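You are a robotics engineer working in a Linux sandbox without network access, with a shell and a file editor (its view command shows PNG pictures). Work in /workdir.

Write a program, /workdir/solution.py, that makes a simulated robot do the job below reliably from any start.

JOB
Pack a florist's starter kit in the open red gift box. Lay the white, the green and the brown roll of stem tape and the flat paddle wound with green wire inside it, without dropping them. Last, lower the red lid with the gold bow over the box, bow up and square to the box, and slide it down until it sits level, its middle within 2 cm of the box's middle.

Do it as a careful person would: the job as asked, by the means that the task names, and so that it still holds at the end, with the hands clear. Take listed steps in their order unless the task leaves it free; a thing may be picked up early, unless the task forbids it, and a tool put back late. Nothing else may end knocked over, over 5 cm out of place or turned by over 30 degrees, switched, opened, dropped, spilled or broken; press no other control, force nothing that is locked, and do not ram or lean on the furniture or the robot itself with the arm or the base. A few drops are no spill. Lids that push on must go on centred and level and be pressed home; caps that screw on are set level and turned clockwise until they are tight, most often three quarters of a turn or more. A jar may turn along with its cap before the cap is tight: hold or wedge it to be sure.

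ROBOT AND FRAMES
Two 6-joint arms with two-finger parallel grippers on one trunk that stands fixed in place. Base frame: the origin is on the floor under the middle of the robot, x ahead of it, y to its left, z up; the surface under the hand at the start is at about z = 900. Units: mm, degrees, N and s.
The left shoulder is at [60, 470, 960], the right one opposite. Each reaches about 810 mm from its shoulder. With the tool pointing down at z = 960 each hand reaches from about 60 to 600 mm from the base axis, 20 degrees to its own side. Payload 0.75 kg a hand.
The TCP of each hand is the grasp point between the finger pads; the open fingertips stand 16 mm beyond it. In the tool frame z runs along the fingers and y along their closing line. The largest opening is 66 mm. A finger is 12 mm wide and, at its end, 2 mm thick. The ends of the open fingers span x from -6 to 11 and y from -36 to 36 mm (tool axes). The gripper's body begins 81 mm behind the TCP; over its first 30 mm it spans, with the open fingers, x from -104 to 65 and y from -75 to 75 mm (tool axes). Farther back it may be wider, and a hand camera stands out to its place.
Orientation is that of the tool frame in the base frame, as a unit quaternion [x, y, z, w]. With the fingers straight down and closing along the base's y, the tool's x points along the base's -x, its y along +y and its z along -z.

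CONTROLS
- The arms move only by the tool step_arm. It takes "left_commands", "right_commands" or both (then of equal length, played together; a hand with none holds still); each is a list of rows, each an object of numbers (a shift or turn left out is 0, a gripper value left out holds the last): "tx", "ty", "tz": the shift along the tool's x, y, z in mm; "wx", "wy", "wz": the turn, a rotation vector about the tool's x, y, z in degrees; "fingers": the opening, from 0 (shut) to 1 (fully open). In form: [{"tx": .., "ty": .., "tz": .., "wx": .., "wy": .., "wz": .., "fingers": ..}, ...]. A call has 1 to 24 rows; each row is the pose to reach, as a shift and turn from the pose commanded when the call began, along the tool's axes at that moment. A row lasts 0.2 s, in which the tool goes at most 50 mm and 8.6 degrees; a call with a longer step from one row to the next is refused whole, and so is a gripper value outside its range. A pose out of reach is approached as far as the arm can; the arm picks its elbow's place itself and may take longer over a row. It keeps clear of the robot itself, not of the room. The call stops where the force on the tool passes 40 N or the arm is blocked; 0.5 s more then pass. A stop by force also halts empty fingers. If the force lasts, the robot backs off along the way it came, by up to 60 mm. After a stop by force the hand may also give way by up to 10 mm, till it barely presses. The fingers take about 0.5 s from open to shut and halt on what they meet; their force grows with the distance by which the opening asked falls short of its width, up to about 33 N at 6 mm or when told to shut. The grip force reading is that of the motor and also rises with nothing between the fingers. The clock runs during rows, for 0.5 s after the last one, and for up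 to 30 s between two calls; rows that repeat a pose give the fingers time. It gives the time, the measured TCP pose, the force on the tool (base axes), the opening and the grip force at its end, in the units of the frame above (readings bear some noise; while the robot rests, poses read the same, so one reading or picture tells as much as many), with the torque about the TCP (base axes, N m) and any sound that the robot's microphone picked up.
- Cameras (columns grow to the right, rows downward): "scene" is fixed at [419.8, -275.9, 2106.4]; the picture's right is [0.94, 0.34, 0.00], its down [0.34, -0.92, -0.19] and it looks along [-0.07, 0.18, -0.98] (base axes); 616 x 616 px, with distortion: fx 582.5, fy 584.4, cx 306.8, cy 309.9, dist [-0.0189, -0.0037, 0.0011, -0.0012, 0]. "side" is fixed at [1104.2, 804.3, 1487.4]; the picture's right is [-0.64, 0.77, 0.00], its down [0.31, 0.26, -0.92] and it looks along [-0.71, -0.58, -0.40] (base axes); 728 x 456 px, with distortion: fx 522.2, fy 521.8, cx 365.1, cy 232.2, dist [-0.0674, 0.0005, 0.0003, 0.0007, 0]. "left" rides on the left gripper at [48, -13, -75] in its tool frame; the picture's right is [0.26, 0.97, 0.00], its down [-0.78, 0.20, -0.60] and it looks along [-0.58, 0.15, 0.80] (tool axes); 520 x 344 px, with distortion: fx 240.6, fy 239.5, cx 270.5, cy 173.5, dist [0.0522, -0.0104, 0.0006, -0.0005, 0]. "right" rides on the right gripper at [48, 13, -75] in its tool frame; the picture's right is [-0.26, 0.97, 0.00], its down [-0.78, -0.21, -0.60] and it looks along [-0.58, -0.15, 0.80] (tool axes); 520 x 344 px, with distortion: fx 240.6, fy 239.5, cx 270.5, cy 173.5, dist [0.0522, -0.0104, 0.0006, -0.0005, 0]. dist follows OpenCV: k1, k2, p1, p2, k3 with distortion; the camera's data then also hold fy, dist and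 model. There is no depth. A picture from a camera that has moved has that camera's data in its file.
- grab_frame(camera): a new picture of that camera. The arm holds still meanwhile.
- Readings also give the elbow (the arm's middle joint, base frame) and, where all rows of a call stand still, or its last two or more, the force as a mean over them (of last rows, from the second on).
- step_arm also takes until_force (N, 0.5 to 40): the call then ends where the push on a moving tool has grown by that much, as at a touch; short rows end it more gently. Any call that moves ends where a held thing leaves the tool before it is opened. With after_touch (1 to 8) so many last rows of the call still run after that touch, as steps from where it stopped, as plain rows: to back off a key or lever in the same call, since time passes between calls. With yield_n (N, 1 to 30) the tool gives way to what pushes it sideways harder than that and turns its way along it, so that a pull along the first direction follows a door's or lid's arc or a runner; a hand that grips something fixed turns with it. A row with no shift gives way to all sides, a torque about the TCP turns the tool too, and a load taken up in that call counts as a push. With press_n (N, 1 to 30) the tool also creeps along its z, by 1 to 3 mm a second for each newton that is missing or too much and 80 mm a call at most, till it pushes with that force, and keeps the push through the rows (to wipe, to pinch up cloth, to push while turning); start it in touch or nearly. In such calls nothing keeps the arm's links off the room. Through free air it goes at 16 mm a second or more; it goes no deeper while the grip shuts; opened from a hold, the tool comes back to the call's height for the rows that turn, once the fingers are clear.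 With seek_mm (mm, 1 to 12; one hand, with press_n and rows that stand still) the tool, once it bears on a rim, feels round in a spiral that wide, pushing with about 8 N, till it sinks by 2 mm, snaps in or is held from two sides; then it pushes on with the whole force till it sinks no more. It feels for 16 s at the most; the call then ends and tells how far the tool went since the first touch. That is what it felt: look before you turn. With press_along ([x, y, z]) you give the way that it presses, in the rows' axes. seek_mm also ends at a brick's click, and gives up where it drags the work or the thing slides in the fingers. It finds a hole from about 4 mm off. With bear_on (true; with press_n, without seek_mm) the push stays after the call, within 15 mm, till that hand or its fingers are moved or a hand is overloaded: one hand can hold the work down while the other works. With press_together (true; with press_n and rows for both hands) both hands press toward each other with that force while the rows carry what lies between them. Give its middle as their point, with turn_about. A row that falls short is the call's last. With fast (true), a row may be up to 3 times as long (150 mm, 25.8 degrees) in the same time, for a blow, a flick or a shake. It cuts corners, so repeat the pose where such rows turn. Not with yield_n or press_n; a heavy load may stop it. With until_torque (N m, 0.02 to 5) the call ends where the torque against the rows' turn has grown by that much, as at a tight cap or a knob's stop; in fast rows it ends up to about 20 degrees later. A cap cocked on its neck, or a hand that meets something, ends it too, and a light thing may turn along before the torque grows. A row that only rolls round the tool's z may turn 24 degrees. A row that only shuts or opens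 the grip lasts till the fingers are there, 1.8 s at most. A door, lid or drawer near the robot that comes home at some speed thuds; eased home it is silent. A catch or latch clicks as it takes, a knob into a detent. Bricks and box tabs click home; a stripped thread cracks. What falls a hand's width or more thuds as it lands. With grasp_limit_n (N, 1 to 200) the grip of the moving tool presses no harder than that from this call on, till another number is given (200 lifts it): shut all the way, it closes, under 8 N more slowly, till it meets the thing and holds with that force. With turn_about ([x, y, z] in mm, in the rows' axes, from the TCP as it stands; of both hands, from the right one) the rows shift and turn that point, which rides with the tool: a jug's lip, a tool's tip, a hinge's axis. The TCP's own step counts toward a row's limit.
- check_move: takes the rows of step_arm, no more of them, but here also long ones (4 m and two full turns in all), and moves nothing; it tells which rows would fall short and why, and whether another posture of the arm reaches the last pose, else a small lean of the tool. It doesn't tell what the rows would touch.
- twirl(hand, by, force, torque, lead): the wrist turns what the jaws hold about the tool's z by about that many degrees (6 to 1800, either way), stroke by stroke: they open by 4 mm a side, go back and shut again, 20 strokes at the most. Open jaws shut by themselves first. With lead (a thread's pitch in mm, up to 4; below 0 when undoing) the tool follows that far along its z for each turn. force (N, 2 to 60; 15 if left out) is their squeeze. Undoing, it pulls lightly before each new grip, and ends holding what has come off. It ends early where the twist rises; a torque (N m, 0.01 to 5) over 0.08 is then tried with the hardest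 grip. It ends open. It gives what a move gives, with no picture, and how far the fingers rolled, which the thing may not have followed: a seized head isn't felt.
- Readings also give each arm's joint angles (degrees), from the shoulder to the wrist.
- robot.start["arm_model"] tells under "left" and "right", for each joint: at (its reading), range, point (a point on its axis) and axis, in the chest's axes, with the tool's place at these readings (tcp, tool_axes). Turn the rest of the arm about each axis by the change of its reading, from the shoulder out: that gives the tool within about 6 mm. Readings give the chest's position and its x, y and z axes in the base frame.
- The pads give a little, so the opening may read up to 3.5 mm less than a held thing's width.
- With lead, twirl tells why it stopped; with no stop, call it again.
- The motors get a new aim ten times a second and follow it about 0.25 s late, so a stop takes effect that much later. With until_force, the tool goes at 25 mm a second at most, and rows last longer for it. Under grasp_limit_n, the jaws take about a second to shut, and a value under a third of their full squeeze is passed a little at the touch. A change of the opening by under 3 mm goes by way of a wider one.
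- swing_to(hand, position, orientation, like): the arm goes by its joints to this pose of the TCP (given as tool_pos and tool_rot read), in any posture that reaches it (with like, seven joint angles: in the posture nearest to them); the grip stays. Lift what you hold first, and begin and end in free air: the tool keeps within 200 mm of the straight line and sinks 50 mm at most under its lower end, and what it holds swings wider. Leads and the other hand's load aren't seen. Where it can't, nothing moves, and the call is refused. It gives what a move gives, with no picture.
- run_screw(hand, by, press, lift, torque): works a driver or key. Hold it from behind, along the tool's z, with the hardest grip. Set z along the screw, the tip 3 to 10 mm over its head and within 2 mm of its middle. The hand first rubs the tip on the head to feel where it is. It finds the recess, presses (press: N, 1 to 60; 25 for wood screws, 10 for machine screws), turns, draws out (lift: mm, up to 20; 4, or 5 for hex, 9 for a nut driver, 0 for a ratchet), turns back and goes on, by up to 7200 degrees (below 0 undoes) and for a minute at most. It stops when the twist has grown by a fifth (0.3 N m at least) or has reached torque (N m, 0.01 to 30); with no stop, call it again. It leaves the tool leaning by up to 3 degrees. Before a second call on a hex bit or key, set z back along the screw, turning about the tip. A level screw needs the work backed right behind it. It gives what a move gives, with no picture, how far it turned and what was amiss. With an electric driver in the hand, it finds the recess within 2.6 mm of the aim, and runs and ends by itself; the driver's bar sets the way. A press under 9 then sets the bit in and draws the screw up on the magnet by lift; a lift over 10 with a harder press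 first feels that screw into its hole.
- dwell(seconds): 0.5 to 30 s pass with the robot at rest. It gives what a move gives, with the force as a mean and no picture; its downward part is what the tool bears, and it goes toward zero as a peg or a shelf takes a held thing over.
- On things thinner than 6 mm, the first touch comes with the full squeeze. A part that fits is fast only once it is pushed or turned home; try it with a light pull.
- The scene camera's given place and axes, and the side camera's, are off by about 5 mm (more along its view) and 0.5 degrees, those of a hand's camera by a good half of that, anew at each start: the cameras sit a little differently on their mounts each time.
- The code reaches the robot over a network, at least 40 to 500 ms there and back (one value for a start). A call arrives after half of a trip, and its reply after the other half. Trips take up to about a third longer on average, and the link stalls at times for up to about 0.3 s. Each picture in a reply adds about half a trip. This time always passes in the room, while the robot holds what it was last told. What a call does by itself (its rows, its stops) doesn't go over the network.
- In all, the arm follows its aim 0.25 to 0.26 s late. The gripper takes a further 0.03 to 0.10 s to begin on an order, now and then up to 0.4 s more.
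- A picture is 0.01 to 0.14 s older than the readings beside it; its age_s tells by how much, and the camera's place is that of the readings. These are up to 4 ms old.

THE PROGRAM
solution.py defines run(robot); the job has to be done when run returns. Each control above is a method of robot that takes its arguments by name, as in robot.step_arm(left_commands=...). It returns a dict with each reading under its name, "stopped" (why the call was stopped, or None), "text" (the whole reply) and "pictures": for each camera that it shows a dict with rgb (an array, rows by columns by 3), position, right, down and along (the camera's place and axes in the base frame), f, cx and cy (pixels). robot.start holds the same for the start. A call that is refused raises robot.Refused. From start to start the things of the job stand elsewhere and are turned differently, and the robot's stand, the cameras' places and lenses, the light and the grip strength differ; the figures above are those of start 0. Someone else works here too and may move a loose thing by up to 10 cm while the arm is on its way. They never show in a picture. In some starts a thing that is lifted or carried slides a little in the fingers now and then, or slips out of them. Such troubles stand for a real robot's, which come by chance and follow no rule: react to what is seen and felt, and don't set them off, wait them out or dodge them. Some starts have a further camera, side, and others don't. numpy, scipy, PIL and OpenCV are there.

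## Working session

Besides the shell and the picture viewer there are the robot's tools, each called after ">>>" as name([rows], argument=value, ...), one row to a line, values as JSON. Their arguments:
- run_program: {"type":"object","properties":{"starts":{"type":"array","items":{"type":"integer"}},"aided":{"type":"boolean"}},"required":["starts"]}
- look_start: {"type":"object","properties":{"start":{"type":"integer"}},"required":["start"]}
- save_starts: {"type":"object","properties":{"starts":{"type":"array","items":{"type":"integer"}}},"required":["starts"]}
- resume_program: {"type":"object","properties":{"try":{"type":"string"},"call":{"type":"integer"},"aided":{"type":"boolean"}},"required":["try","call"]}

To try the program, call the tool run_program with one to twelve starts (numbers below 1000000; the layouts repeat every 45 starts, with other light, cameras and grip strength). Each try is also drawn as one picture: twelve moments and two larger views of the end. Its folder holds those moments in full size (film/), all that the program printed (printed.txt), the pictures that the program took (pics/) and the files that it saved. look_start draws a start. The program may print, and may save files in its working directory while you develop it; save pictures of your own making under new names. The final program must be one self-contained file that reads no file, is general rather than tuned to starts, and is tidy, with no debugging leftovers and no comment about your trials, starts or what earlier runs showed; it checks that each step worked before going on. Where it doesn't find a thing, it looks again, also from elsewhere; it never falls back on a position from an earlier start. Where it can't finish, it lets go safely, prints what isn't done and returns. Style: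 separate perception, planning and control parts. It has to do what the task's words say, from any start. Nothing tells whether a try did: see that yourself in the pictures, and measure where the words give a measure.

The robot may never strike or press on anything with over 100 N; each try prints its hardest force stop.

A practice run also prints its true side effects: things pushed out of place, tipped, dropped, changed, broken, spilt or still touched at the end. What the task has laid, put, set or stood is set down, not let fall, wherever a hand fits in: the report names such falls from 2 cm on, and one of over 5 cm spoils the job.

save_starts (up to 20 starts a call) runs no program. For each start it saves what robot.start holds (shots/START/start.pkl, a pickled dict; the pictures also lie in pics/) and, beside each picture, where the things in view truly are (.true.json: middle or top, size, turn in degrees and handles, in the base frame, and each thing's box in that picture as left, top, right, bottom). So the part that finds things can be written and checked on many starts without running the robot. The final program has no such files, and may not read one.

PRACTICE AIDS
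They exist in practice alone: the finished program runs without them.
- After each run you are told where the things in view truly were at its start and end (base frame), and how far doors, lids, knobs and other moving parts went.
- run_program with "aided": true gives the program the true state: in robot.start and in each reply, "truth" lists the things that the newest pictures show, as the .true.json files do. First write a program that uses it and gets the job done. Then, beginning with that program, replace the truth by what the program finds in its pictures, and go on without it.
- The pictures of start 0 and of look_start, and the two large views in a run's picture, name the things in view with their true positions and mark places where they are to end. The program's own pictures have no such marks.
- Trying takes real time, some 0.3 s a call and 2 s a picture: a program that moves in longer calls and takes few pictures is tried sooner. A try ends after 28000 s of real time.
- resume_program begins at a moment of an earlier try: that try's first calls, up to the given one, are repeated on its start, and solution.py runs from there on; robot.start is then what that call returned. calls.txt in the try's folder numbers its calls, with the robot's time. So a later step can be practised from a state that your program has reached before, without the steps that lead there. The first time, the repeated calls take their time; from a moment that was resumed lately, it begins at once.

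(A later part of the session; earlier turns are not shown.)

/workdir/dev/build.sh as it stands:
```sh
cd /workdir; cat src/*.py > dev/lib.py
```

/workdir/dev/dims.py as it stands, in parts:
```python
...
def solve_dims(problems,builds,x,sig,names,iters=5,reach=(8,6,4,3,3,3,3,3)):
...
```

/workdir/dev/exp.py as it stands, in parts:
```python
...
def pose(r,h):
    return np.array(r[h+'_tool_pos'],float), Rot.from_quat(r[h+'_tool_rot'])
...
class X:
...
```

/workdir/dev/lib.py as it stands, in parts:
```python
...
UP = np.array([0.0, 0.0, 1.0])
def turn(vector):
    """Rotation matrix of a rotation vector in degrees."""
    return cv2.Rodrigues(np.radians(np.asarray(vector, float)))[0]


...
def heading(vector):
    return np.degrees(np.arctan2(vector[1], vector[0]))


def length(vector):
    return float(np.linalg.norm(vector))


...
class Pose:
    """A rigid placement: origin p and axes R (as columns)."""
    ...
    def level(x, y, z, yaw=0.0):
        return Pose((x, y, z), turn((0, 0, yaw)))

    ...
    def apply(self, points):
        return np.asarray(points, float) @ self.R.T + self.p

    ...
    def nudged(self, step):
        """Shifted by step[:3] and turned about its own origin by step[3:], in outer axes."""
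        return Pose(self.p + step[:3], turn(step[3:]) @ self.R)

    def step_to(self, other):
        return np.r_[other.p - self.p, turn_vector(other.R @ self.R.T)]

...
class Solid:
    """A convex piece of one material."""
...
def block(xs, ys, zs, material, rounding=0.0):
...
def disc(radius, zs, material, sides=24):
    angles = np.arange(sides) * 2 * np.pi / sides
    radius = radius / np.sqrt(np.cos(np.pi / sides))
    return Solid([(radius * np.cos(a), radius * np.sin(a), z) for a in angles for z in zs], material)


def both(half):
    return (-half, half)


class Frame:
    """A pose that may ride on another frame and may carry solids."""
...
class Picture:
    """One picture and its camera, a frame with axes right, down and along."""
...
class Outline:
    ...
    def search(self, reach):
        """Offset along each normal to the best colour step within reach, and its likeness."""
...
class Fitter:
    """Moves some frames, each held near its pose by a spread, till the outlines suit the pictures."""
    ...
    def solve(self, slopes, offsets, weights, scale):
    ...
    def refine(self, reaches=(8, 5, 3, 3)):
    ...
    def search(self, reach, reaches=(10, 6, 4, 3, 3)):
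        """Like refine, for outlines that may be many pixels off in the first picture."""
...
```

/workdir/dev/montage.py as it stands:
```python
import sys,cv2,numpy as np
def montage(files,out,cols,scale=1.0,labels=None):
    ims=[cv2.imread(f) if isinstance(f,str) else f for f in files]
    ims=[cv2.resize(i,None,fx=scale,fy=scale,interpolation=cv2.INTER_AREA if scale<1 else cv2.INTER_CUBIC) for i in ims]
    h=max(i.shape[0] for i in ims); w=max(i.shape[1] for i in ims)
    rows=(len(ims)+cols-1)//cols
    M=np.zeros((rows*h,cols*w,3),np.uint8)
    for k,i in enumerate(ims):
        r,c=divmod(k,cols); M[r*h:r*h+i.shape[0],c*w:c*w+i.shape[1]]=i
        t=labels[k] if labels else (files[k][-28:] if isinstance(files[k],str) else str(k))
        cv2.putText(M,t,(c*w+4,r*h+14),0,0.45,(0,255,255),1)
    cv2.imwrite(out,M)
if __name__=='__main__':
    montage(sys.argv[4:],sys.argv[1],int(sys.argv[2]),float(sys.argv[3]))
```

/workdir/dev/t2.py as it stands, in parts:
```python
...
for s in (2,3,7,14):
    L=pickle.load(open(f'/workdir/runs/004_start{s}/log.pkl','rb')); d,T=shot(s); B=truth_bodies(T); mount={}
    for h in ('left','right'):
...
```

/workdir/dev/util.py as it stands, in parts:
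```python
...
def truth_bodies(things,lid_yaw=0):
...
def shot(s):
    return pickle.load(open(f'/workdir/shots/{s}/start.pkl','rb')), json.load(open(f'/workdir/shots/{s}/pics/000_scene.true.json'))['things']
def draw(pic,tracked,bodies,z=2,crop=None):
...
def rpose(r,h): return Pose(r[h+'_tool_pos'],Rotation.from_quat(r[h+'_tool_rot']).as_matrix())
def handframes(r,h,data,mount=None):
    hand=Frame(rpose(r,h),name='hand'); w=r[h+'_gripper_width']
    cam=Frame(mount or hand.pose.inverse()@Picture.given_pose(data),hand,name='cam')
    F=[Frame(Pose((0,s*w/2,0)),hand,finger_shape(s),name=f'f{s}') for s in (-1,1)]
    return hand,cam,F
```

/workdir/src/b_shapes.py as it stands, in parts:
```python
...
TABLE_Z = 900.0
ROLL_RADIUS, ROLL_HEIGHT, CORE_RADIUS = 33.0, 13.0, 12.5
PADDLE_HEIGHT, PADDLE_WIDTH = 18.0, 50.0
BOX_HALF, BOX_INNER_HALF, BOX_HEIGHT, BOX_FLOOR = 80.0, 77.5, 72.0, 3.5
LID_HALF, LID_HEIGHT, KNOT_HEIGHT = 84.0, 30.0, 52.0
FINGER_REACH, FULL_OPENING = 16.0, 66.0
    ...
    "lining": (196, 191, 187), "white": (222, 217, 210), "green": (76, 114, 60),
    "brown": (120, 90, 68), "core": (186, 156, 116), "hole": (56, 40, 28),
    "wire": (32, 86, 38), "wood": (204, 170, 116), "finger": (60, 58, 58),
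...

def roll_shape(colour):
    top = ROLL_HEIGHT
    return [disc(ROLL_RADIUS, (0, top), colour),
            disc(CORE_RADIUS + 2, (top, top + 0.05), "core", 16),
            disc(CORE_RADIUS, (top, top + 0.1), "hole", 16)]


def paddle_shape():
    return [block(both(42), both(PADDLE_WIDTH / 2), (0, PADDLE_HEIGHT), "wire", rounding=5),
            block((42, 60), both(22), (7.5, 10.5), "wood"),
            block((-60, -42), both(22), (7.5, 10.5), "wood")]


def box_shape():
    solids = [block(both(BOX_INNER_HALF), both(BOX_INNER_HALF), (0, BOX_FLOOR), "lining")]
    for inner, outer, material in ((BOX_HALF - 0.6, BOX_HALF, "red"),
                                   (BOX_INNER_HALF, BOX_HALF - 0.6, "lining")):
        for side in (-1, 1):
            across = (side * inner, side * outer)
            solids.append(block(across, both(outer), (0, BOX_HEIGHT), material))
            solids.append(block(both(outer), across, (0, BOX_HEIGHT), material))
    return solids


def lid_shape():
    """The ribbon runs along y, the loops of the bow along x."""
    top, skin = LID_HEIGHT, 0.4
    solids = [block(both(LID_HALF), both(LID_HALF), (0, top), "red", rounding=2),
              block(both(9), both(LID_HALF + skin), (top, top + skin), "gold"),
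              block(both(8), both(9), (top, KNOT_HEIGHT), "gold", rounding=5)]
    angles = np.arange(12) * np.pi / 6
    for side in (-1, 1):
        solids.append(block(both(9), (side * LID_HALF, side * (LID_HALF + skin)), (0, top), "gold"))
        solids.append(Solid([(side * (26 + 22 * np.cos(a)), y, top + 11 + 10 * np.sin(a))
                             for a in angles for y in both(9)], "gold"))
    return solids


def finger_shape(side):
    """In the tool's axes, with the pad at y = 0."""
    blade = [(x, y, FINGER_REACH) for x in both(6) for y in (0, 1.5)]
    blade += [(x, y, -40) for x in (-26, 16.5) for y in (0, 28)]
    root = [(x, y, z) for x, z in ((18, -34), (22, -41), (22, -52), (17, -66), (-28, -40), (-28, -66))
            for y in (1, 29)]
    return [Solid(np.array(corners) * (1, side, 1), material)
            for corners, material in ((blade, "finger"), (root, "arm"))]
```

View /workdir/v/a.png

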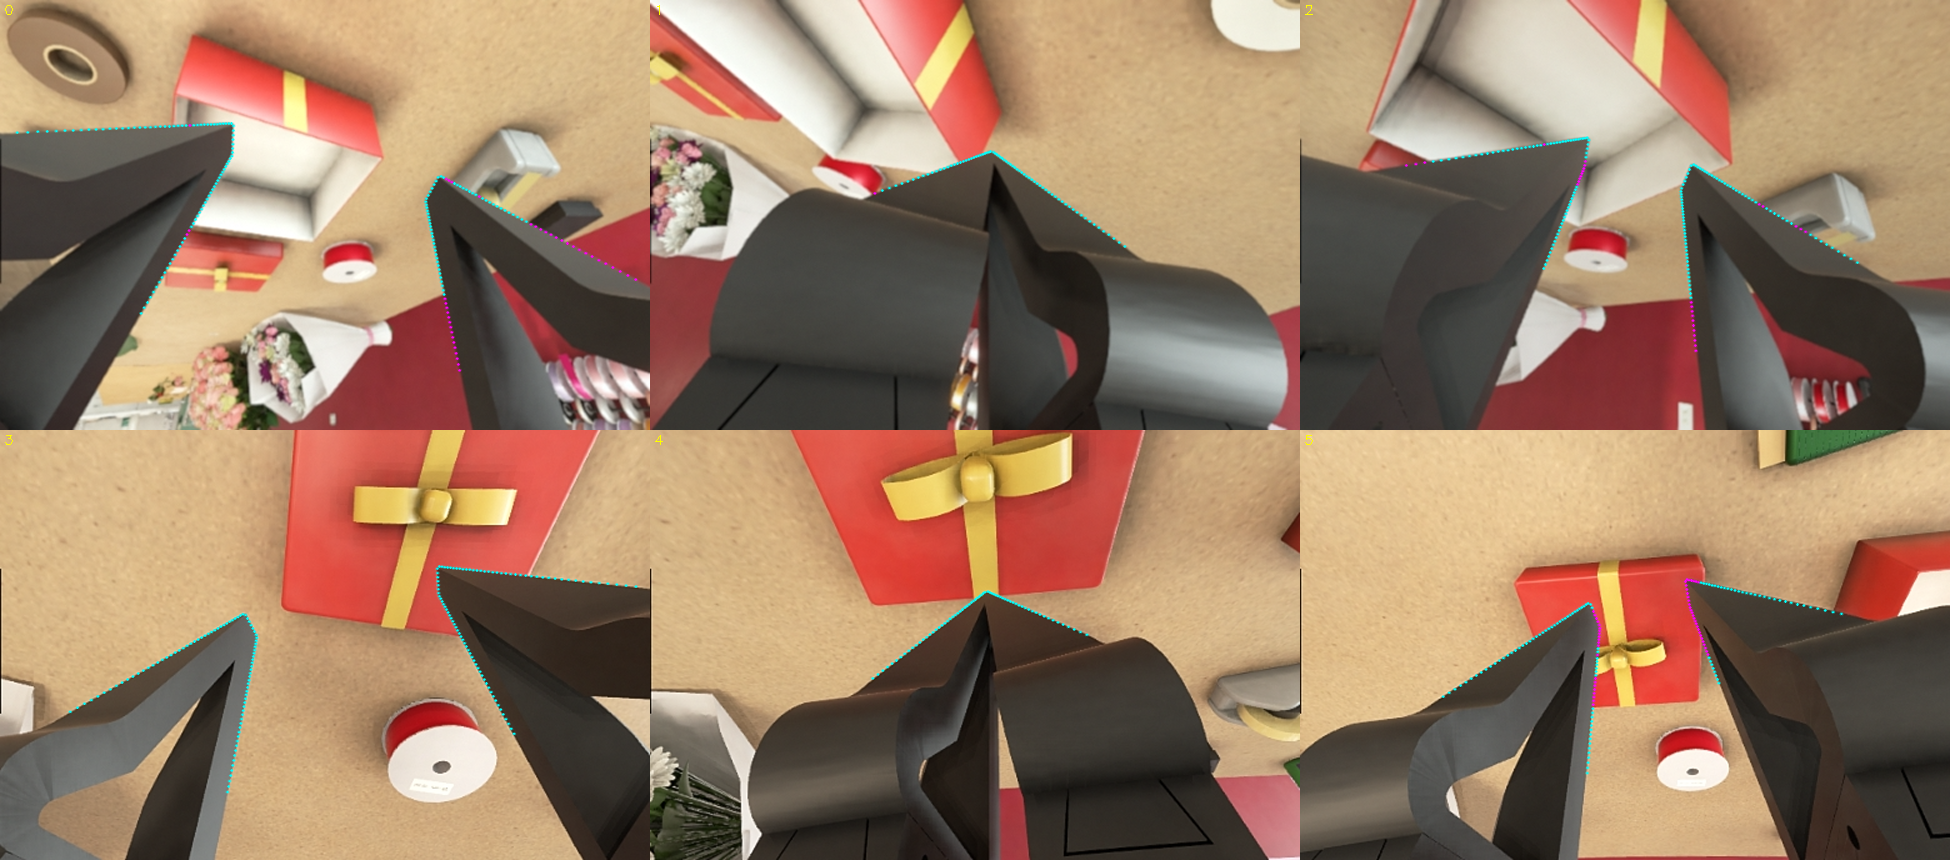

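```bash
cd /workdir; python3 - <<'E'
s=open('src/b_shapes.py').read()
b=s.index('def finger_shape')
s=s[:b]+'''def finger_shape(side):
    """In the tool's axes, with the pad at y = 0."""
    blade = [(x, y, FINGER_REACH) for x in (-1.8, 8.3) for y in (-0.1, 0.3)]
    blade += [(x, y, -40) for x, y in ((19.7, 24), (17.7, 4), (-20.8, 4.8), (-15, 24))]
    root = [(x, y, z) for x, z in ((19, -32), (24, -40), (24, -52), (19, -66), (-22, -40), (-30, -66))
            for y in (3, 29)]
    return [Solid(np.array(corners) * (1, side, 1), material)
            for corners, material in ((blade, "finger"), (root, "arm"))]
'''
open('src/b_shapes.py','w').write(s)
E
sh dev/build.sh; python3 dev/t2.py | grep mount
cat > dev/t4.py <<'E'
from dims import *
names='R H core ring pl pw ph pr wl ww wz wt bh bH lh lH lr rib kx ky kH kr lc la lb lz lw lt'.split()
x=np.array([33,13,12.5,2, 42,25,18,5,60,22,9,1.5, 80,72, 84,30,2,9, 8,9,52,5, 26,22,10,11,9,0.])
def P_(x): return dict(zip(names,x))
def roll(c):
    def b(x):
        p=P_(x);t=p['H'];return [disc(p['R'],(0,t),c),disc(p['core']+p['ring'],(t,t+.05),'core',16),disc(p['core'],(t,t+.1),'hole',16)]
    return b
def paddle(x):
    p=P_(x);z=(p['wz']-p['wt'],p['wz']+p['wt'])
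    return [block(both(p['pl']),both(p['pw']),(0,p['ph']),'wire',p['pr']),block((p['pl'],p['wl']),both(p['ww']),z,'wood'),block((-p['wl'],-p['pl']),both(p['ww']),z,'wood')]
def box(x):
    p=P_(x);h=p['bh'];S=[block(both(h-2.5),both(h-2.5),(0,3.5),'lining')]
    for i,o,m in ((h-.6,h,'red'),(h-2.5,h-.6,'lining')):
        for sd in (-1,1): S+= [block((sd*i,sd*o),both(o),(0,p['bH']),m),block(both(o),(sd*i,sd*o),(0,p['bH']),m)]
    return S
def lid(x):
    p=P_(x);t=p['lH'];h=p['lh'];w=p['rib']
    return [block(both(h),both(h),(0,t),'red',p['lr']),block(both(w),both(h+.4),(t,t+.4),'gold')]+[block(both(w),(sd*h,sd*(h+.4)),(0,t),'gold') for sd in (-1,1)]
def bow(x):
    p=P_(x);A=np.arange(12)*np.pi/6
    return [block(both(p['kx']),both(p['ky']),(30,p['kH']),'gold',p['kr'])]+[Solid([(sd*(p['lc']+p['la']*np.cos(a)),y,30+p['lz']+p['lb']*np.sin(a)+p['lt']*np.cos(a)) for a in A for y in both(p['lw'])],'gold') for sd in (-1,1)]
builds=dict(white=roll('white'),green=roll('green'),brown=roll('brown'),paddle=paddle,box=box,lid=lid,bow=bow)
def bodies(s):
    B=truth_bodies(shot(s)[1]); B['lid'].solids=lid(x); B['bow']=Frame(Pose.level(0,0,0,9),B['lid'],bow(x),name='bow')
    sp={b:[.4,.4,0,0,0,.4] for b in B.values()}; sp[B['bow']]=[0,0,0,0,0,8]; return B,sp
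P=[];tags=[]
for s in range(0,30,2):
    d,_=shot(s);B,sp=bodies(s); pics=[Picture(d['pictures'][c]) for c in ('scene','side')]
    for pic in pics: Fitter([pic],B.values(),B.values(),{pic.camera:[5,5,5,.5,.5,.5]}).search(12); sp[pic.camera]=[5,5,5,.5,.5,.5]
    P.append(Fitter(pics,B.values(),B.values(),sp));tags.append(s)
for e in pickle.load(open('/workdir/dev/D.pkl','rb')):
    if e[5]<0.7 or e[6]<200: continue
    B,sp=bodies(e[0]); hand,cam,F=handframes(e[8],e[1],e[9],e[10]); hand.pose=e[4]; sp[hand]=[5,5,5,2,2,2]
    P.append(Fitter([Picture(e[9],cam)],B.values(),list(B.values())+F,sp));tags.append(e[0])
print(len(P))
x=solve_dims(P,builds,x,np.full(len(x),2.),names,5,reach=(5,4,3,3,3))
by=[(t,round([b for b in f.bodies if b.name=='bow'][0].pose.yaw,1)) for f,t in zip(P,tags)]; print([(a,float(b)) for a,b in by[:15]]); print([float(b) for a,b in by[15:]])
sc=[(f.refine((3,)).due[[b for b in f.bodies if b.name=='bow'][0]],i) for i,f in enumerate(P)]
ims=[]
for _,i in sorted(sc)[::-1][:12]:
    f=P[i]; L=[b for b in f.bodies if b.name=='bow']; ims.append(draw(f.pictures[-1],L,f.bodies,2.6,(480,340)))
montage(ims,'/workdir/v/a.png',4)
E
time python3 dev/t4.py
```

```text
2 left mount [-2.19 -3.2   7.37  0.23  0.05 -0.35] 0.94
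2 right mount [ 1.76  3.18 -2.65 -0.34  0.09  0.2 ] 0.87
3 left mount [-3.33  1.19  3.23  0.2  -0.01 -0.26] 0.99
3 right mount [ 2.76 -1.07 -1.37 -0.14  0.08  0.02] 0.8
7 left mount [-0.69  2.38 -2.11 -0.07 -0.02  0.02] 0.77
7 right mount [ 2.49 -1.73  0.14 -0.08  0.06  0.37] 1.0
14 left mount [ 3.46  0.69 -4.71 -0.03 -0.08 -0.32] 0.86
14 right mount [-1.62 -0.79  1.34 -0.23 -0.14  0.16] 0.94
116
0 share 0.89 R=32.93(0.04) H=13.03(0.10) core=12.60(0.05) ring=1.41(0.07) pl=41.79(0.11) pw=24.45(0.09) ph=18.35(0.24) pr=5.54(0.28) wl=59.73(0.14) ww=20.14(0.15) wz=9.81(0.17) wt=1.50(0.17) bh=80.11(0.03) bH=72.11(0.06) lh=84.30(0.07) lH=30.73(0.12) lr=2.76(0.17) rib=9.06(0.03) kx=8.11(0.72) ky=9.04(0.28) kH=52.73(0.59) kr=4.77(0.95) lc=24.14(0.34) la=22.29(0.36) lb=10.14(0.13) lz=11.42(0.14) lw=9.02(0.06) lt=1.64(0.17)
3 share 0.91 R=32.96(0.04) H=13.00(0.10) core=12.65(0.05) ring=0.02(0.07) pl=41.82(0.11) pw=24.45(0.09) ph=18.41(0.24) pr=5.77(0.27) wl=59.74(0.14) ww=19.79(0.11) wz=9.87(0.17) wt=1.49(0.16) bh=80.13(0.03) bH=72.17(0.06) lh=84.37(0.07) lH=30.86(0.12) lr=2.92(0.17) rib=9.05(0.03) kx=7.89(0.70) ky=8.74(0.30) kH=52.98(0.60) kr=4.40(0.98) lc=23.27(0.41) la=22.95(0.44) lb=10.14(0.13) lz=11.23(0.15) lw=9.03(0.06) lt=2.33(0.18)
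4 share 0.91 R=32.96(0.04) H=13.00(0.10) core=12.65(0.05) ring=0.01(0.07) pl=41.82(0.11) pw=24.46(0.09) ph=18.41(0.24) pr=5.77(0.27) wl=59.74(0.14) ww=19.79(0.11) wz=9.87(0.17) wt=1.50(0.16) bh=80.13(0.03) bH=72.17(0.06) lh=84.37(0.07) lH=30.86(0.12) lr=2.92(0.17) rib=9.05(0.03) kx=7.81(0.69) ky=8.66(0.29) kH=53.03(0.60) kr=4.36(0.98) lc=23.27(0.42) la=22.96(0.44) lb=10.14(0.13) lz=11.23(0.15) lw=9.03(0.06) lt=2.34(0.18)
[(0, 7.9), (2, 8.1), (4, 7.7), (6, 7.9), (8, 8.0), (10, 8.1), (12, 8.2), (14, 8.0), (16, 8.4), (18, 8.0), (20, 7.9), (22, 8.0), (24, 8.3), (26, 8.3), (28, 8.1)]
[8.1, 7.8, 9.0, 9.0, 7.6, 9.0, 9.3, 9.9, 9.0, 7.9, 6.7, 8.1, 9.1, 8.1, 9.0, 9.1, 8.0, 8.4, 10.4, 8.1, 8.1, 9.0, 7.6, 8.0, 8.0, 8.1, 6.9, 9.0, 9.0, 9.0, 9.0, 9.0, 9.0, 8.5, 9.0, 9.0, 9.0, 9.0, 9.0, 8.1, 8.0, 7.8, 8.9, 8.5, 9.0, 8.1, 8.7, 9.0, 9.0, 7.8, 9.0, 8.3, 9.0, 9.3, 7.5, 9.0, 8.2, 7.9, 9.0, 9.0, 9.0, 7.4, 7.7, 7.9, 6.2, 7.4, 7.8, 9.0, 9.0, 7.6, 8.4, 8.8, 8.0, 7.8, 9.6, 8.2, 8.9, 8.2, 7.4, 7.9, 8.3, 9.0, 7.7, 8.3, 7.4, 7.6, 7.6, 9.0, 8.1, 9.0, 8.1, 9.4, 9.0, 9.0, 10.5, 7.2, 10.4, 9.0, 7.8, 6.3, 7.7]
real	5m9.268s
user	9m27.702s
sys	0m2.251s
```

View /workdir/v/a.png

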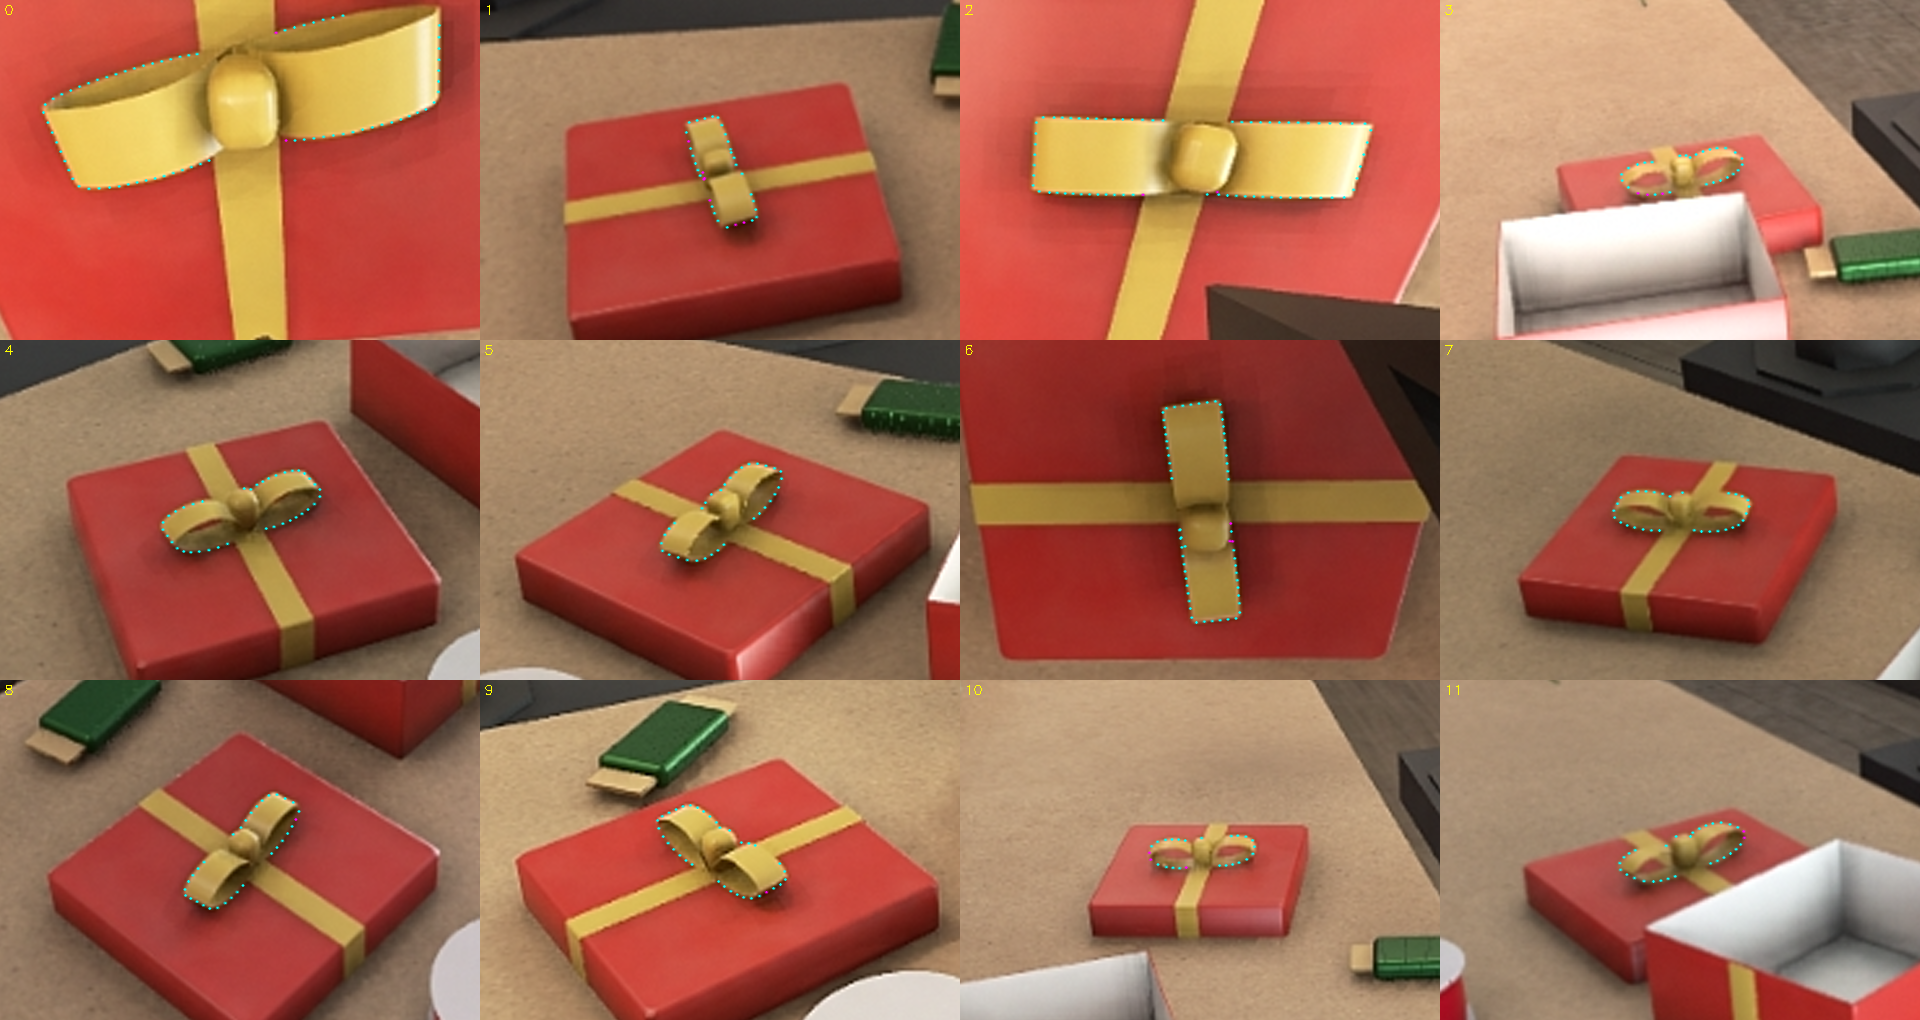

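```bash
cd /workdir; python3 - <<'E'
s=open('src/b_shapes.py').read()
a=s.index('def roll_shape'); b=s.index('def box_shape')
s=s[:a]+'''def roll_shape(colour):
    return [disc(ROLL_RADIUS, (0, ROLL_HEIGHT), colour),
            disc(CORE_RADIUS, (ROLL_HEIGHT, ROLL_HEIGHT + 0.1), "hole", 16)]


def paddle_shape():
    return [block(both(41.8), both(PADDLE_WIDTH / 2), (0, PADDLE_HEIGHT), "wire", rounding=5.7),
            block((41.8, 59.8), both(20), (8, 11), "wood"),
            block((-59.8, -41.8), both(20), (8, 11), "wood")]


'''+s[b:]
a=s.index('def lid_shape'); b=s.index('def finger_shape')
s=s[:a]+'''def lid_shape():
    """The ribbon runs along y, the loops of the bow nearly along x."""
    top, skin = LID_HEIGHT, 0.4
    solids = [block(both(LID_HALF), both(LID_HALF), (0, top), "red", rounding=2.9),
              block(both(9), both(LID_HALF + skin), (top, top + skin), "gold"),
              block(both(8), both(9), (top, KNOT_HEIGHT), "gold", rounding=4.5)]
    angles = np.arange(12) * np.pi / 6
    for side in (-1, 1):
        solids.append(block(both(9), (side * LID_HALF, side * (LID_HALF + skin)), (0, top), "gold"))
        loop = [(side * (23.3 + 23 * np.cos(a)), y, top + 10.5 + 10.1 * np.sin(a) + 2.3 * np.cos(a))
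                for a in angles for y in both(9)]
        solids.append(Solid(Pose.level(0, 0, 0, BOW_SKEW).apply(loop), "gold"))
    return solids


'''+s[b:]
s=s.replace('33.0, 13.0, 12.5','33.0, 13.0, 12.6').replace('18.0, 50.0','18.3, 49.0').replace('= 80.0, 77.5, 72.0, 3.5','= 80.1, 77.5, 72.1, 3.5')
s=s.replace('LID_HALF, LID_HEIGHT, KNOT_HEIGHT = 84.0, 30.0, 52.0','LID_HALF, LID_HEIGHT, KNOT_HEIGHT, BOW_SKEW = 84.35, 30.8, 52.5, 8.0').replace(' "core": (186, 156, 116),','')
open('src/b_shapes.py','w').write(s)
E
cat > src/d_kinematics.py <<'E'


# ======================================================================================
# Kinematics: six joints (waist, shoulder, elbow, forearm roll, wrist bend, tool roll)
# ======================================================================================

class Linkage:
    """One arm's joints. With all angles zero it points straight up, the tool's axes as the base's."""

    AXES = np.eye(3)[[2, 1, 1, 2, 1, 2]]

    def __init__(self, start, side):
        model = start["arm_model"][side]
        points = np.array(model["point"]) + start["chest position"]
        self.shoulder = points[1]
        self.upper, self.fore = length(points[3] - points[1]), length(points[5] - points[3])
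        self.hand = length(np.array(model["tcp"]) - model["point"][5])
        self.bend_limit = model["range"][5][1]
        self.roll_limit = model["range"][6][1]

    def chain(self, joints):
        """The pose of the tool, and a point and the direction of each joint's axis."""
        pose, points, axes = Pose(self.shoulder), [], []
        for angle, axis, link in zip(joints, self.AXES, (0, self.upper, self.fore, 0, self.hand, 0)):
            points.append(pose.p)
            axes.append(pose.R @ axis)
            pose = pose @ Pose(R=turn(angle * axis)) @ Pose((0, 0, link))
        return pose, np.array(points), np.array(axes)

    def stretch(self, tool):
        """Distance from the shoulder to the wrist."""
        return length(tool.p - self.hand * tool.R[:, 2] - self.shoulder)

    def joints(self, tool):
        """Joint angles with the elbow up and the wrist bent downward."""
        wrist = tool.p - self.hand * tool.R[:, 2] - self.shoulder
        span = min(length(wrist), self.upper + self.fore - 1e-6)
        elbow = np.arccos((span ** 2 - self.upper ** 2 - self.fore ** 2) / (2 * self.upper * self.fore))
        shoulder = (np.arctan2(length(wrist[:2]), wrist[2])
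                    - np.arctan2(self.fore * np.sin(elbow), self.upper + self.fore * np.cos(elbow)))
        waist, shoulder, elbow = heading(wrist), np.degrees(shoulder), np.degrees(elbow)
        m = (turn((0, 0, waist)) @ turn((0, shoulder + elbow, 0))).T @ tool.R
        bend = np.degrees(np.arccos(np.clip(m[2, 2], -1, 1)))
        return np.array([waist, shoulder, elbow, heading(m[:, 2]), bend, heading((-m[2, 0], m[2, 1]))])
E
sh dev/build.sh; python3 dev/t2.py >/dev/null
cat > dev/t5.py <<'E'
from util import *
D=pickle.load(open('/workdir/dev/D.pkl','rb'))
d=shot(0)[0]
for h in ('left','right'):
    K=Linkage(d,h); print(K.shoulder,K.upper,K.fore,K.hand,K.joints(rpose(d,h)),d[h+'_joint angles'], rpose(d,h).step_to(K.chain(K.joints(rpose(d,h)))[0]))
for s in (2,3,7,14):
  for h in ('left','right'):
    K=Linkage(shot(s)[0],h); E=[e for e in D if e[0]==s and e[1]==h and e[5]>0.7 and e[7][:3].max()<1.6]
    A=[];y=[];W=[];dq=[]
    for e in E:
        q=K.joints(e[3]); T,P,X=K.chain(q)
        J=np.vstack([np.radians(np.cross(X,T.p-P)).T,X.T])
        M=np.zeros((6,6));M[:3,:3]=T.R;M[3:,3:]=T.R
        lever=[(T.p-P[j])@np.cross(UP,X[j]) for j in range(6)]
        A.append(np.c_[J,J[:,1]*lever[1]/500,J[:,2]*lever[2]/500,J[:,4]*lever[4]/200,M,np.eye(6)]); y.append(e[3].step_to(e[4])); W.append(1/np.hypot(e[7],[.5,.5,.5,.15,.15,.15])); dq.append(np.linalg.solve(J,y[-1]))
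    A=np.concatenate(A);y=np.concatenate(y);W=np.concatenate(W)
    print(s,h,len(E),'mean dq',np.mean(dq,0),'sd',np.std(dq,0))
    for name,sig in (('joints',[2]*6+[1e-3]*15),('j+sag',[2]*9+[1e-3]*12),('j+sag+tool',[2]*9+[1,1,1,.3,.3,.3]+[1e-3]*6),('all',[2]*9+[3,3,3,2,2,2]+[5,5,5,1,1,1])):
        x=np.linalg.solve((A*W[:,None]**2).T@A+np.diag(np.array(sig,float)**-2),(A*W[:,None]**2).T@y); r=(y-A@x).reshape(-1,6)
        print('   ',name.ljust(10),'rms',np.sqrt((r**2).mean(0)),x[:15].round(1) if name=='j+sag+tool' else '')
E
python3 dev/t5.py
```

```text
[ 59.9 470.  960.1] 305.8280726159716 299.97391553266766 199.68840727493424 [ 44.63  -2.21  75.45   0.07 108.46  44.54] [-44.7, -13.4, 0.0, 86.7, 0.0, 108.5, -44.7] [-0. -0.  0.  0. -0. -0.]
[  59.9 -470.   960.1] 305.8196363872013 300.00043333302034 199.71361996619058 [ 60.43  36.77  22.62   0.02 121.27  60.32] [60.4, 25.6, 0.0, 33.7, 0.0, 121.4, 60.3] [-0. -0.  0. -0.  0. -0.]
2 left 13 mean dq [ 0.21 -0.56  1.01 -0.24 -0.65  0.72] sd [0.18 0.46 0.91 0.32 0.51 0.4 ]
    joints     rms [0.93 0.65 0.64 0.18 0.14 0.18] 
    j+sag      rms [0.92 0.63 0.58 0.17 0.15 0.18] 
    j+sag+tool rms [0.79 0.57 0.55 0.14 0.15 0.18] [ 0.1 -0.4  1.  -0.2 -0.2  0.6 -0.   0.7 -0.2  0.1  0.2  1.2 -0.1 -0.1  0. ]
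    all        rms [0.58 0.48 0.5  0.15 0.11 0.12] 
2 right 12 mean dq [ 1.11 -1.1   1.46 -1.87 -2.24 -1.49] sd [0.21 0.52 1.05 0.36 0.79 0.31]
    joints     rms [1.16 0.95 1.75 0.26 0.28 0.17] 
    j+sag      rms [1.12 1.06 1.27 0.27 0.3  0.17] 
    j+sag+tool rms [0.83 0.94 1.24 0.26 0.28 0.18] [ 1.1 -1.8  1.8 -1.8 -2.1 -1.6 -0.9  0.9  0.1  0.7  0.7 -0.3 -0.  -0.1 -0. ]
    all        rms [0.83 0.51 1.14 0.23 0.25 0.13] 
3 left 14 mean dq [ 1.68  0.05  0.09 -2.19  2.77  5.06] sd [0.18 2.59 5.06 0.44 2.62 0.58]
    joints     rms [1.28 1.41 1.21 0.28 0.35 0.25] 
    j+sag      rms [1.12 1.49 0.57 0.31 0.35 0.25] 
    j+sag+tool rms [0.96 1.15 0.49 0.26 0.4  0.23] [ 1.5  2.3 -2.8 -1.8  3.8  4.5  1.3 -1.4  0.1  1.2  0.7  0.7  0.2 -0.1  0.1]
    all        rms [0.64 0.75 0.41 0.1  0.14 0.14] 
3 right 12 mean dq [ 0.01  0.31 -0.41 -0.22  0.54  3.08] sd [0.39 0.26 0.45 0.65 0.35 0.46]
    joints     rms [0.98 1.07 0.8  0.52 0.29 0.18] 
    j+sag      rms [0.88 1.08 0.72 0.51 0.31 0.18] 
    j+sag+tool rms [0.9  1.04 0.73 0.41 0.24 0.15] [ 0.1  0.6 -1.  -0.4  0.6  3.   0.4 -0.8  0.1  0.1 -0.1  0.  -0.3 -0.1  0.1]
    all        rms [0.9  1.01 0.77 0.36 0.22 0.14] 
7 left 10 mean dq [   0.4   294.68 -595.71   49.91  257.86  161.17] sd [   0.16  887.27 1791.88  154.04  779.2   485.01]
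    joints     rms [0.71 0.59 0.75 0.17 0.27 0.07] 
    j+sag      rms [0.61 0.53 0.49 0.21 0.25 0.07] 
    j+sag+tool rms [0.52 0.45 0.42 0.16 0.21 0.07] [ 0.4 -1.5  1.4 -1.6 -1.3 -0.3 -0.5  0.2  0.4  0.3 -0.2  0.9 -0.1 -0.  -0. ]
    all        rms [0.78 0.28 0.44 0.09 0.19 0.06] 
7 right 14 mean dq [ 1.15 -0.33  0.32 -2.13 -0.89  3.5 ] sd [0.23 0.33 0.65 0.53 0.53 0.57]
    joints     rms [1.03 1.14 1.08 0.26 0.23 0.14] 
    j+sag      rms [1.02 1.17 1.05 0.26 0.23 0.14] 
    j+sag+tool rms [0.8  0.86 1.01 0.16 0.16 0.11] [ 1.  -0.2  0.4 -1.9 -0.8  3.2 -0.   0.4 -0.1  0.8  0.5 -0.4  0.3 -0.2  0.1]
    all        rms [0.73 0.72 1.02 0.17 0.13 0.1 ] 
14 left 13 mean dq [ 0.58  0.09  0.08 -0.64  0.56 -1.76] sd [0.12 0.48 0.95 0.23 0.69 0.2 ]
    joints     rms [0.74 0.53 0.63 0.18 0.22 0.07] 
    j+sag      rms [0.71 0.56 0.4  0.18 0.22 0.07] 
    j+sag+tool rms [0.69 0.52 0.45 0.14 0.2  0.09] [ 0.6  0.3 -0.3 -0.7  0.7 -1.7  0.4 -0.7  0.2 -0.1  0.1  1.  -0.2 -0.  -0. ]
    all        rms [0.53 0.22 0.37 0.11 0.18 0.07] 
14 right 13 mean dq [-0.6   0.23 -0.55  1.11  0.8  -1.72] sd [0.22 0.27 0.53 0.33 0.4  0.38]
    joints     rms [0.9  0.56 0.66 0.17 0.27 0.14] 
    j+sag      rms [0.82 0.51 0.4  0.19 0.23 0.15] 
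    j+sag+tool rms [0.76 0.48 0.47 0.15 0.21 0.15] [-0.6  0.6 -1.   1.1  0.6 -1.6  0.5 -0.9  0.1  0.3  0.1 -0.3 -0.1 -0.1 -0. ]
    all        rms [0.53 0.31 0.41 0.13 0.21 0.13] 
```

```bash
cd /workdir; cat > dev/t6.py <<'E'
from util import *
import matplotlib; matplotlib.use('Agg'); import matplotlib.pyplot as plt
fig,ax=plt.subplots(4,6,figsize=(19,10))
for i,s in enumerate((2,3,7,14)):
    L=pickle.load(open(f'/workdir/runs/004_start{s}/log.pkl','rb'))
    for h,c in (('left','r'),('right','b')):
        K=Linkage(L[0][1],h); prev=rpose(L[0][1],h)
        for t,r,e in L:
            if t!='go' or e[0]!=h: continue
            if 'out of reach' in r['text']: break
            cmd=Pose(e[1],Rotation.from_quat(e[2]).as_matrix()); qc=K.joints(cmd); qm=K.joints(rpose(r,h))
            st=prev.step_to(cmd); n=max(1,length(st[:3])/35,length(st[3:])/7.5)
            if length(st[:3])<1: continue
            back=K.joints(cmd.nudged(-st*min(1,2/n)))
            for j in range(6): ax[i,j].plot(np.clip(qc[j]-back[j],-8,8),qm[j]-qc[j],c+'.')
            prev=cmd
for a in ax.ravel(): a.grid()
plt.tight_layout(); plt.savefig('/workdir/v/a.png',dpi=80)
E
python3 dev/t6.py
```

```text
Traceback (most recent call last):
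  File "/workdir/dev/t6.py", line 2, in <module>
    import matplotlib; matplotlib.use('Agg'); import matplotlib.pyplot as plt
    ^^^^^^^^^^^^^^^^^
ModuleNotFoundError: No module named 'matplotlib'
```

View /workdir/v/a.png

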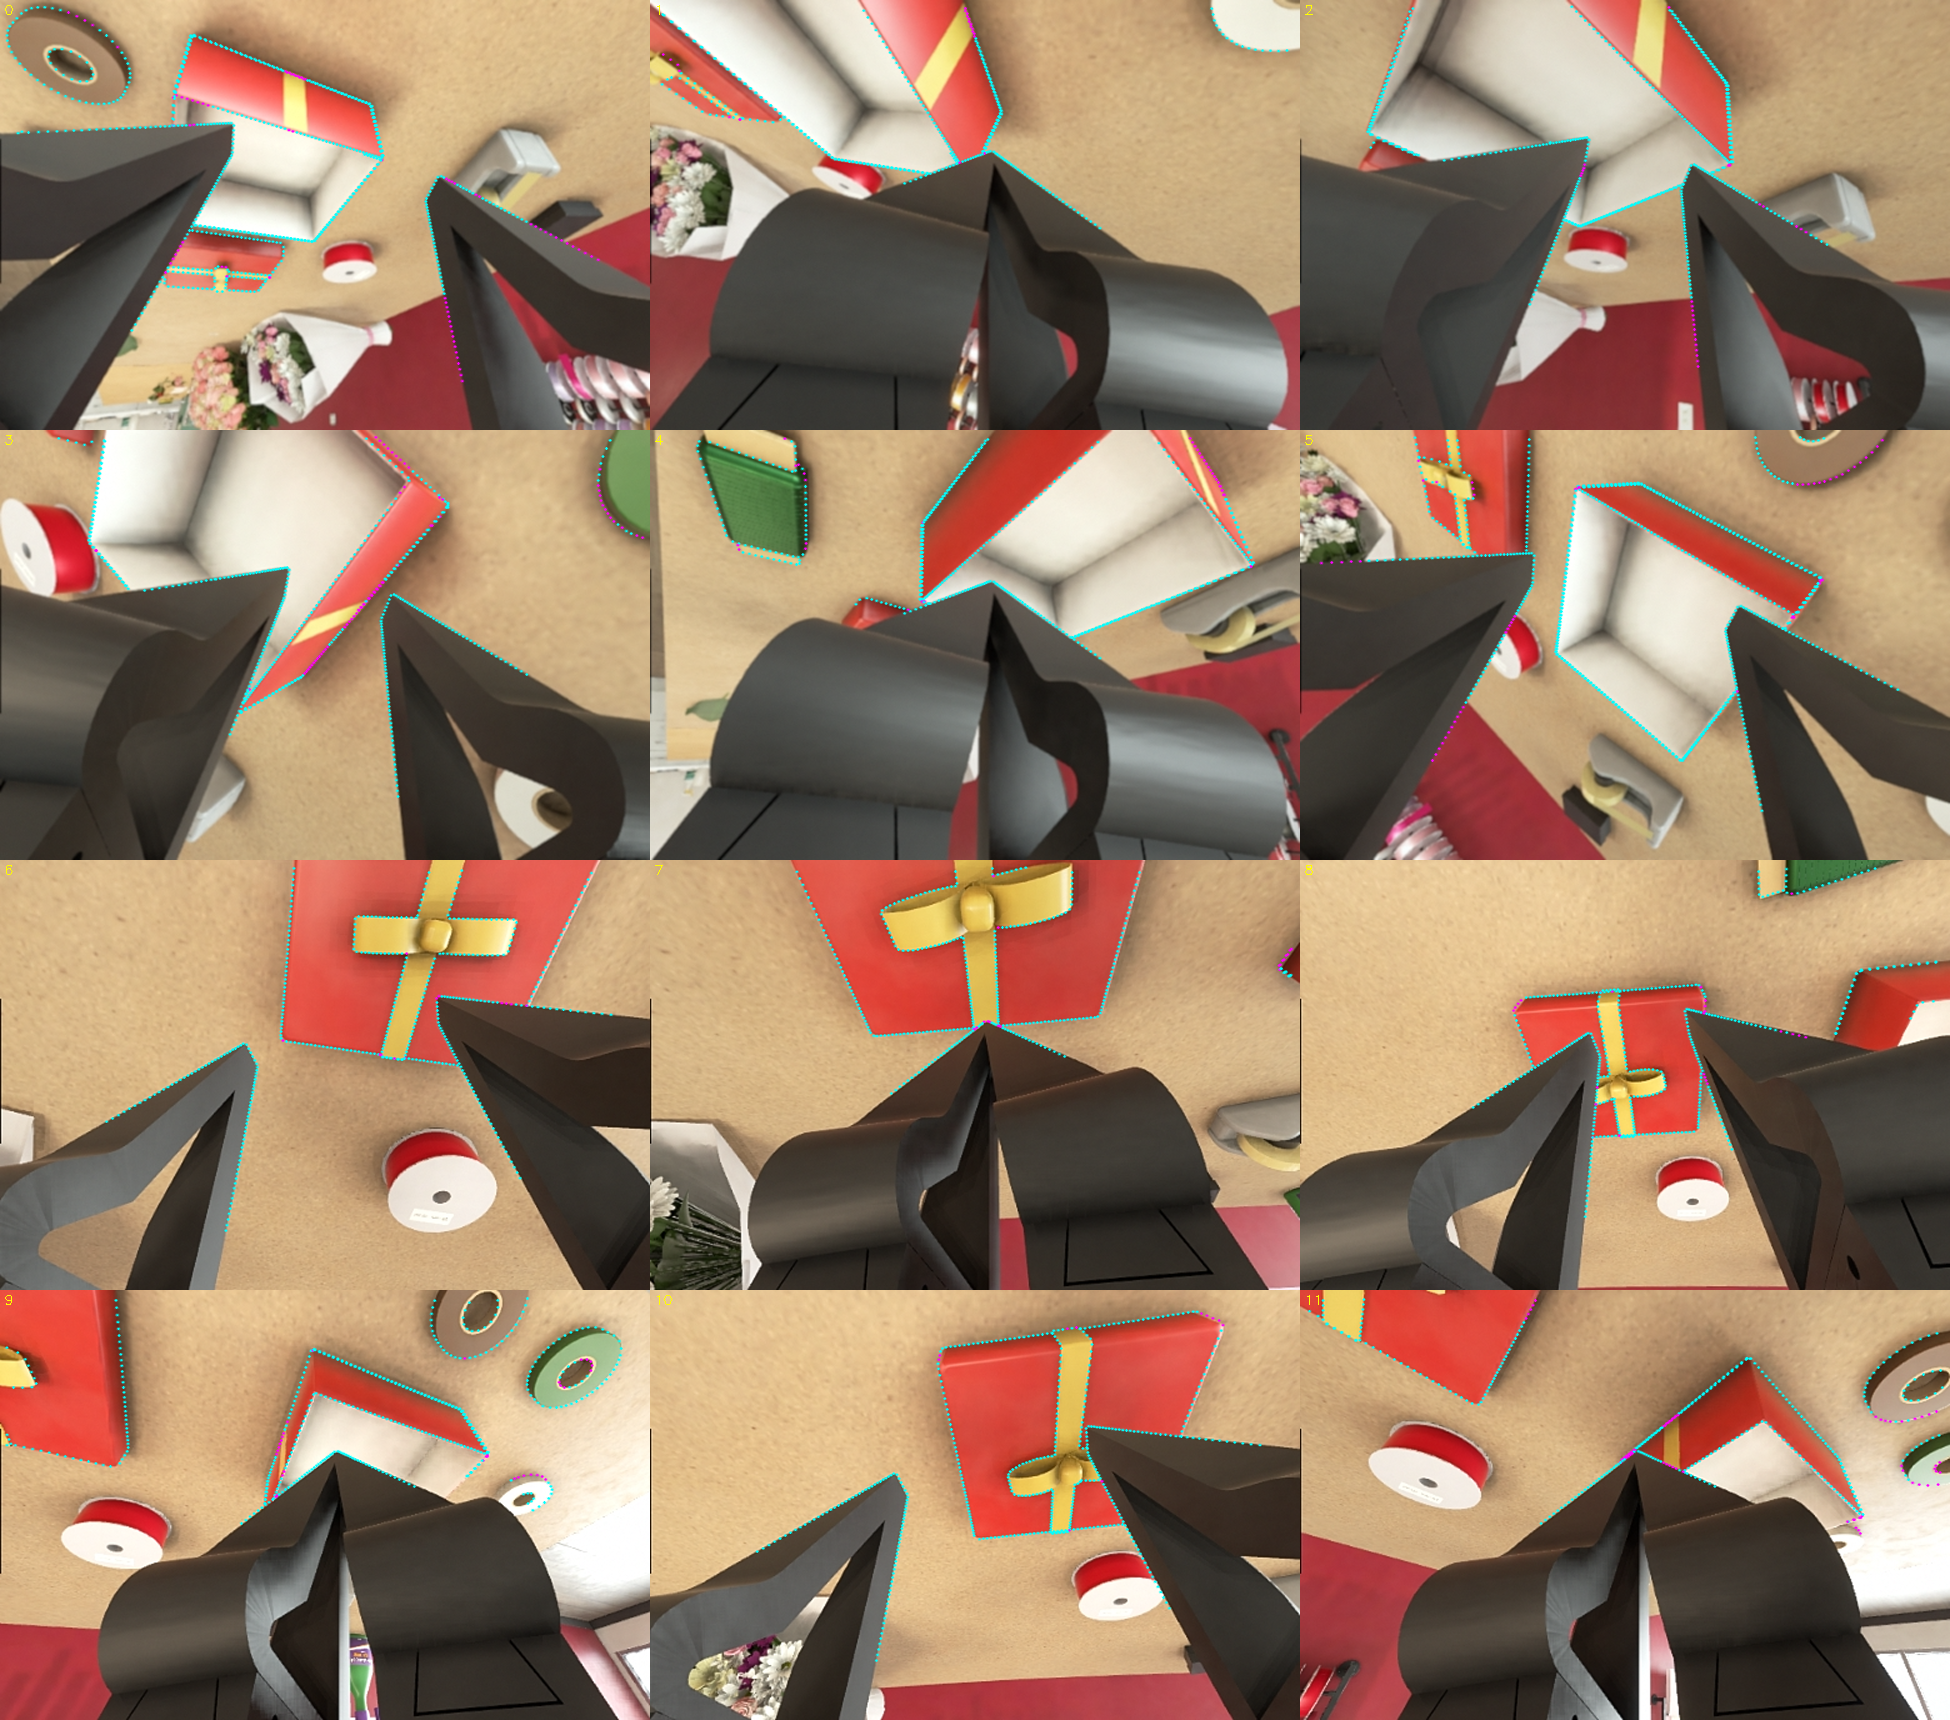

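```bash
cd /workdir; cat > solution.py <<'E'
import sys; sys.path.insert(0,'/workdir/dev')
from exp import *
from util import Linkage,Pose,rpose
import io,contextlib
np.set_printoptions(precision=2,suppress=True,linewidth=170)
def run(robot):
    x=X(robot); h='right'; K=Linkage(robot.start,h); out=open('out.txt','w')
    def go(q,**k):
        T=K.chain(q)[0]
        with contextlib.redirect_stdout(io.StringIO()): r=x.go(h,T.p,Rot.from_matrix(T.R),**k)
        m=K.joints(rpose(r,h)); print((q-q0).round(2)[1],m-q0,'lag',m-q,np.array(r[h+'_force']),r['time_s'],file=out)
    q0=np.array([20.,45,55,5,55,10])
    go(q0-3)
    for d in (-1.5,-1,-.8,-.6,-.4,-.2,0,0,0,-.2,-.4,-.6,-.8,-1,-1.2,-1.4,-1.6,-1.8,-2,-2.2,-2.2): go(q0+d)
    go(q0-2.2,hold=15)
    go(q0+2,hold=0); go(q0+2,hold=5); go(q0-2,step=3); go(q0+2,step=3)
    go(q0-2,step=49); go(q0+2,step=49)
    out.close()
E
```

```text
(no output)
```

>>> run_program(starts=[7])

```text
start 7: the program ran to its end; ended at 45 s after 31 calls; force stops 0; side effects: none; picture: runs/005_start7/film.png
truly, at the start (base frame, mm): stem tape middle [636.0, 297.0, 906.0], turned 17.0 degrees; gift box top [553.0, 120.0, 904.0], turned -90.0 degrees; stem tape middle [499.0, 384.0, 906.0], turned -72.0 degrees; stem tape middle [401.0, 237.0, 906.0], turned -173.0 degrees; paddle of florist wire middle [344.0, -22.0, 909.0], turned -32.0 degrees; box lid middle [568.0, -110.0, 926.0], turned -173.0 degrees; gift box middle [553.0, 120.0, 936.0], turned -90.0 degrees
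truly, at the end (base frame, mm): stem tape middle [636.0, 297.0, 906.0], turned 17.0 degrees; gift box top [553.0, 120.0, 904.0], turned -90.0 degrees; stem tape middle [499.0, 384.0, 906.0], turned -72.0 degrees; stem tape middle [401.0, 237.0, 906.0], turned -173.0 degrees; paddle of florist wire middle [344.0, -22.0, 909.0], turned -32.0 degrees; box lid middle [568.0, -110.0, 926.0], turned -173.0 degrees; gift box middle [553.0, 120.0, 936.0], turned -90.0 degrees; new ribbon spool middle [813.0, -90.0, 920.0], turned -90.0 degrees; tape dispenser middle [750.0, 100.0, 936.0], turned -75.0 degrees
```

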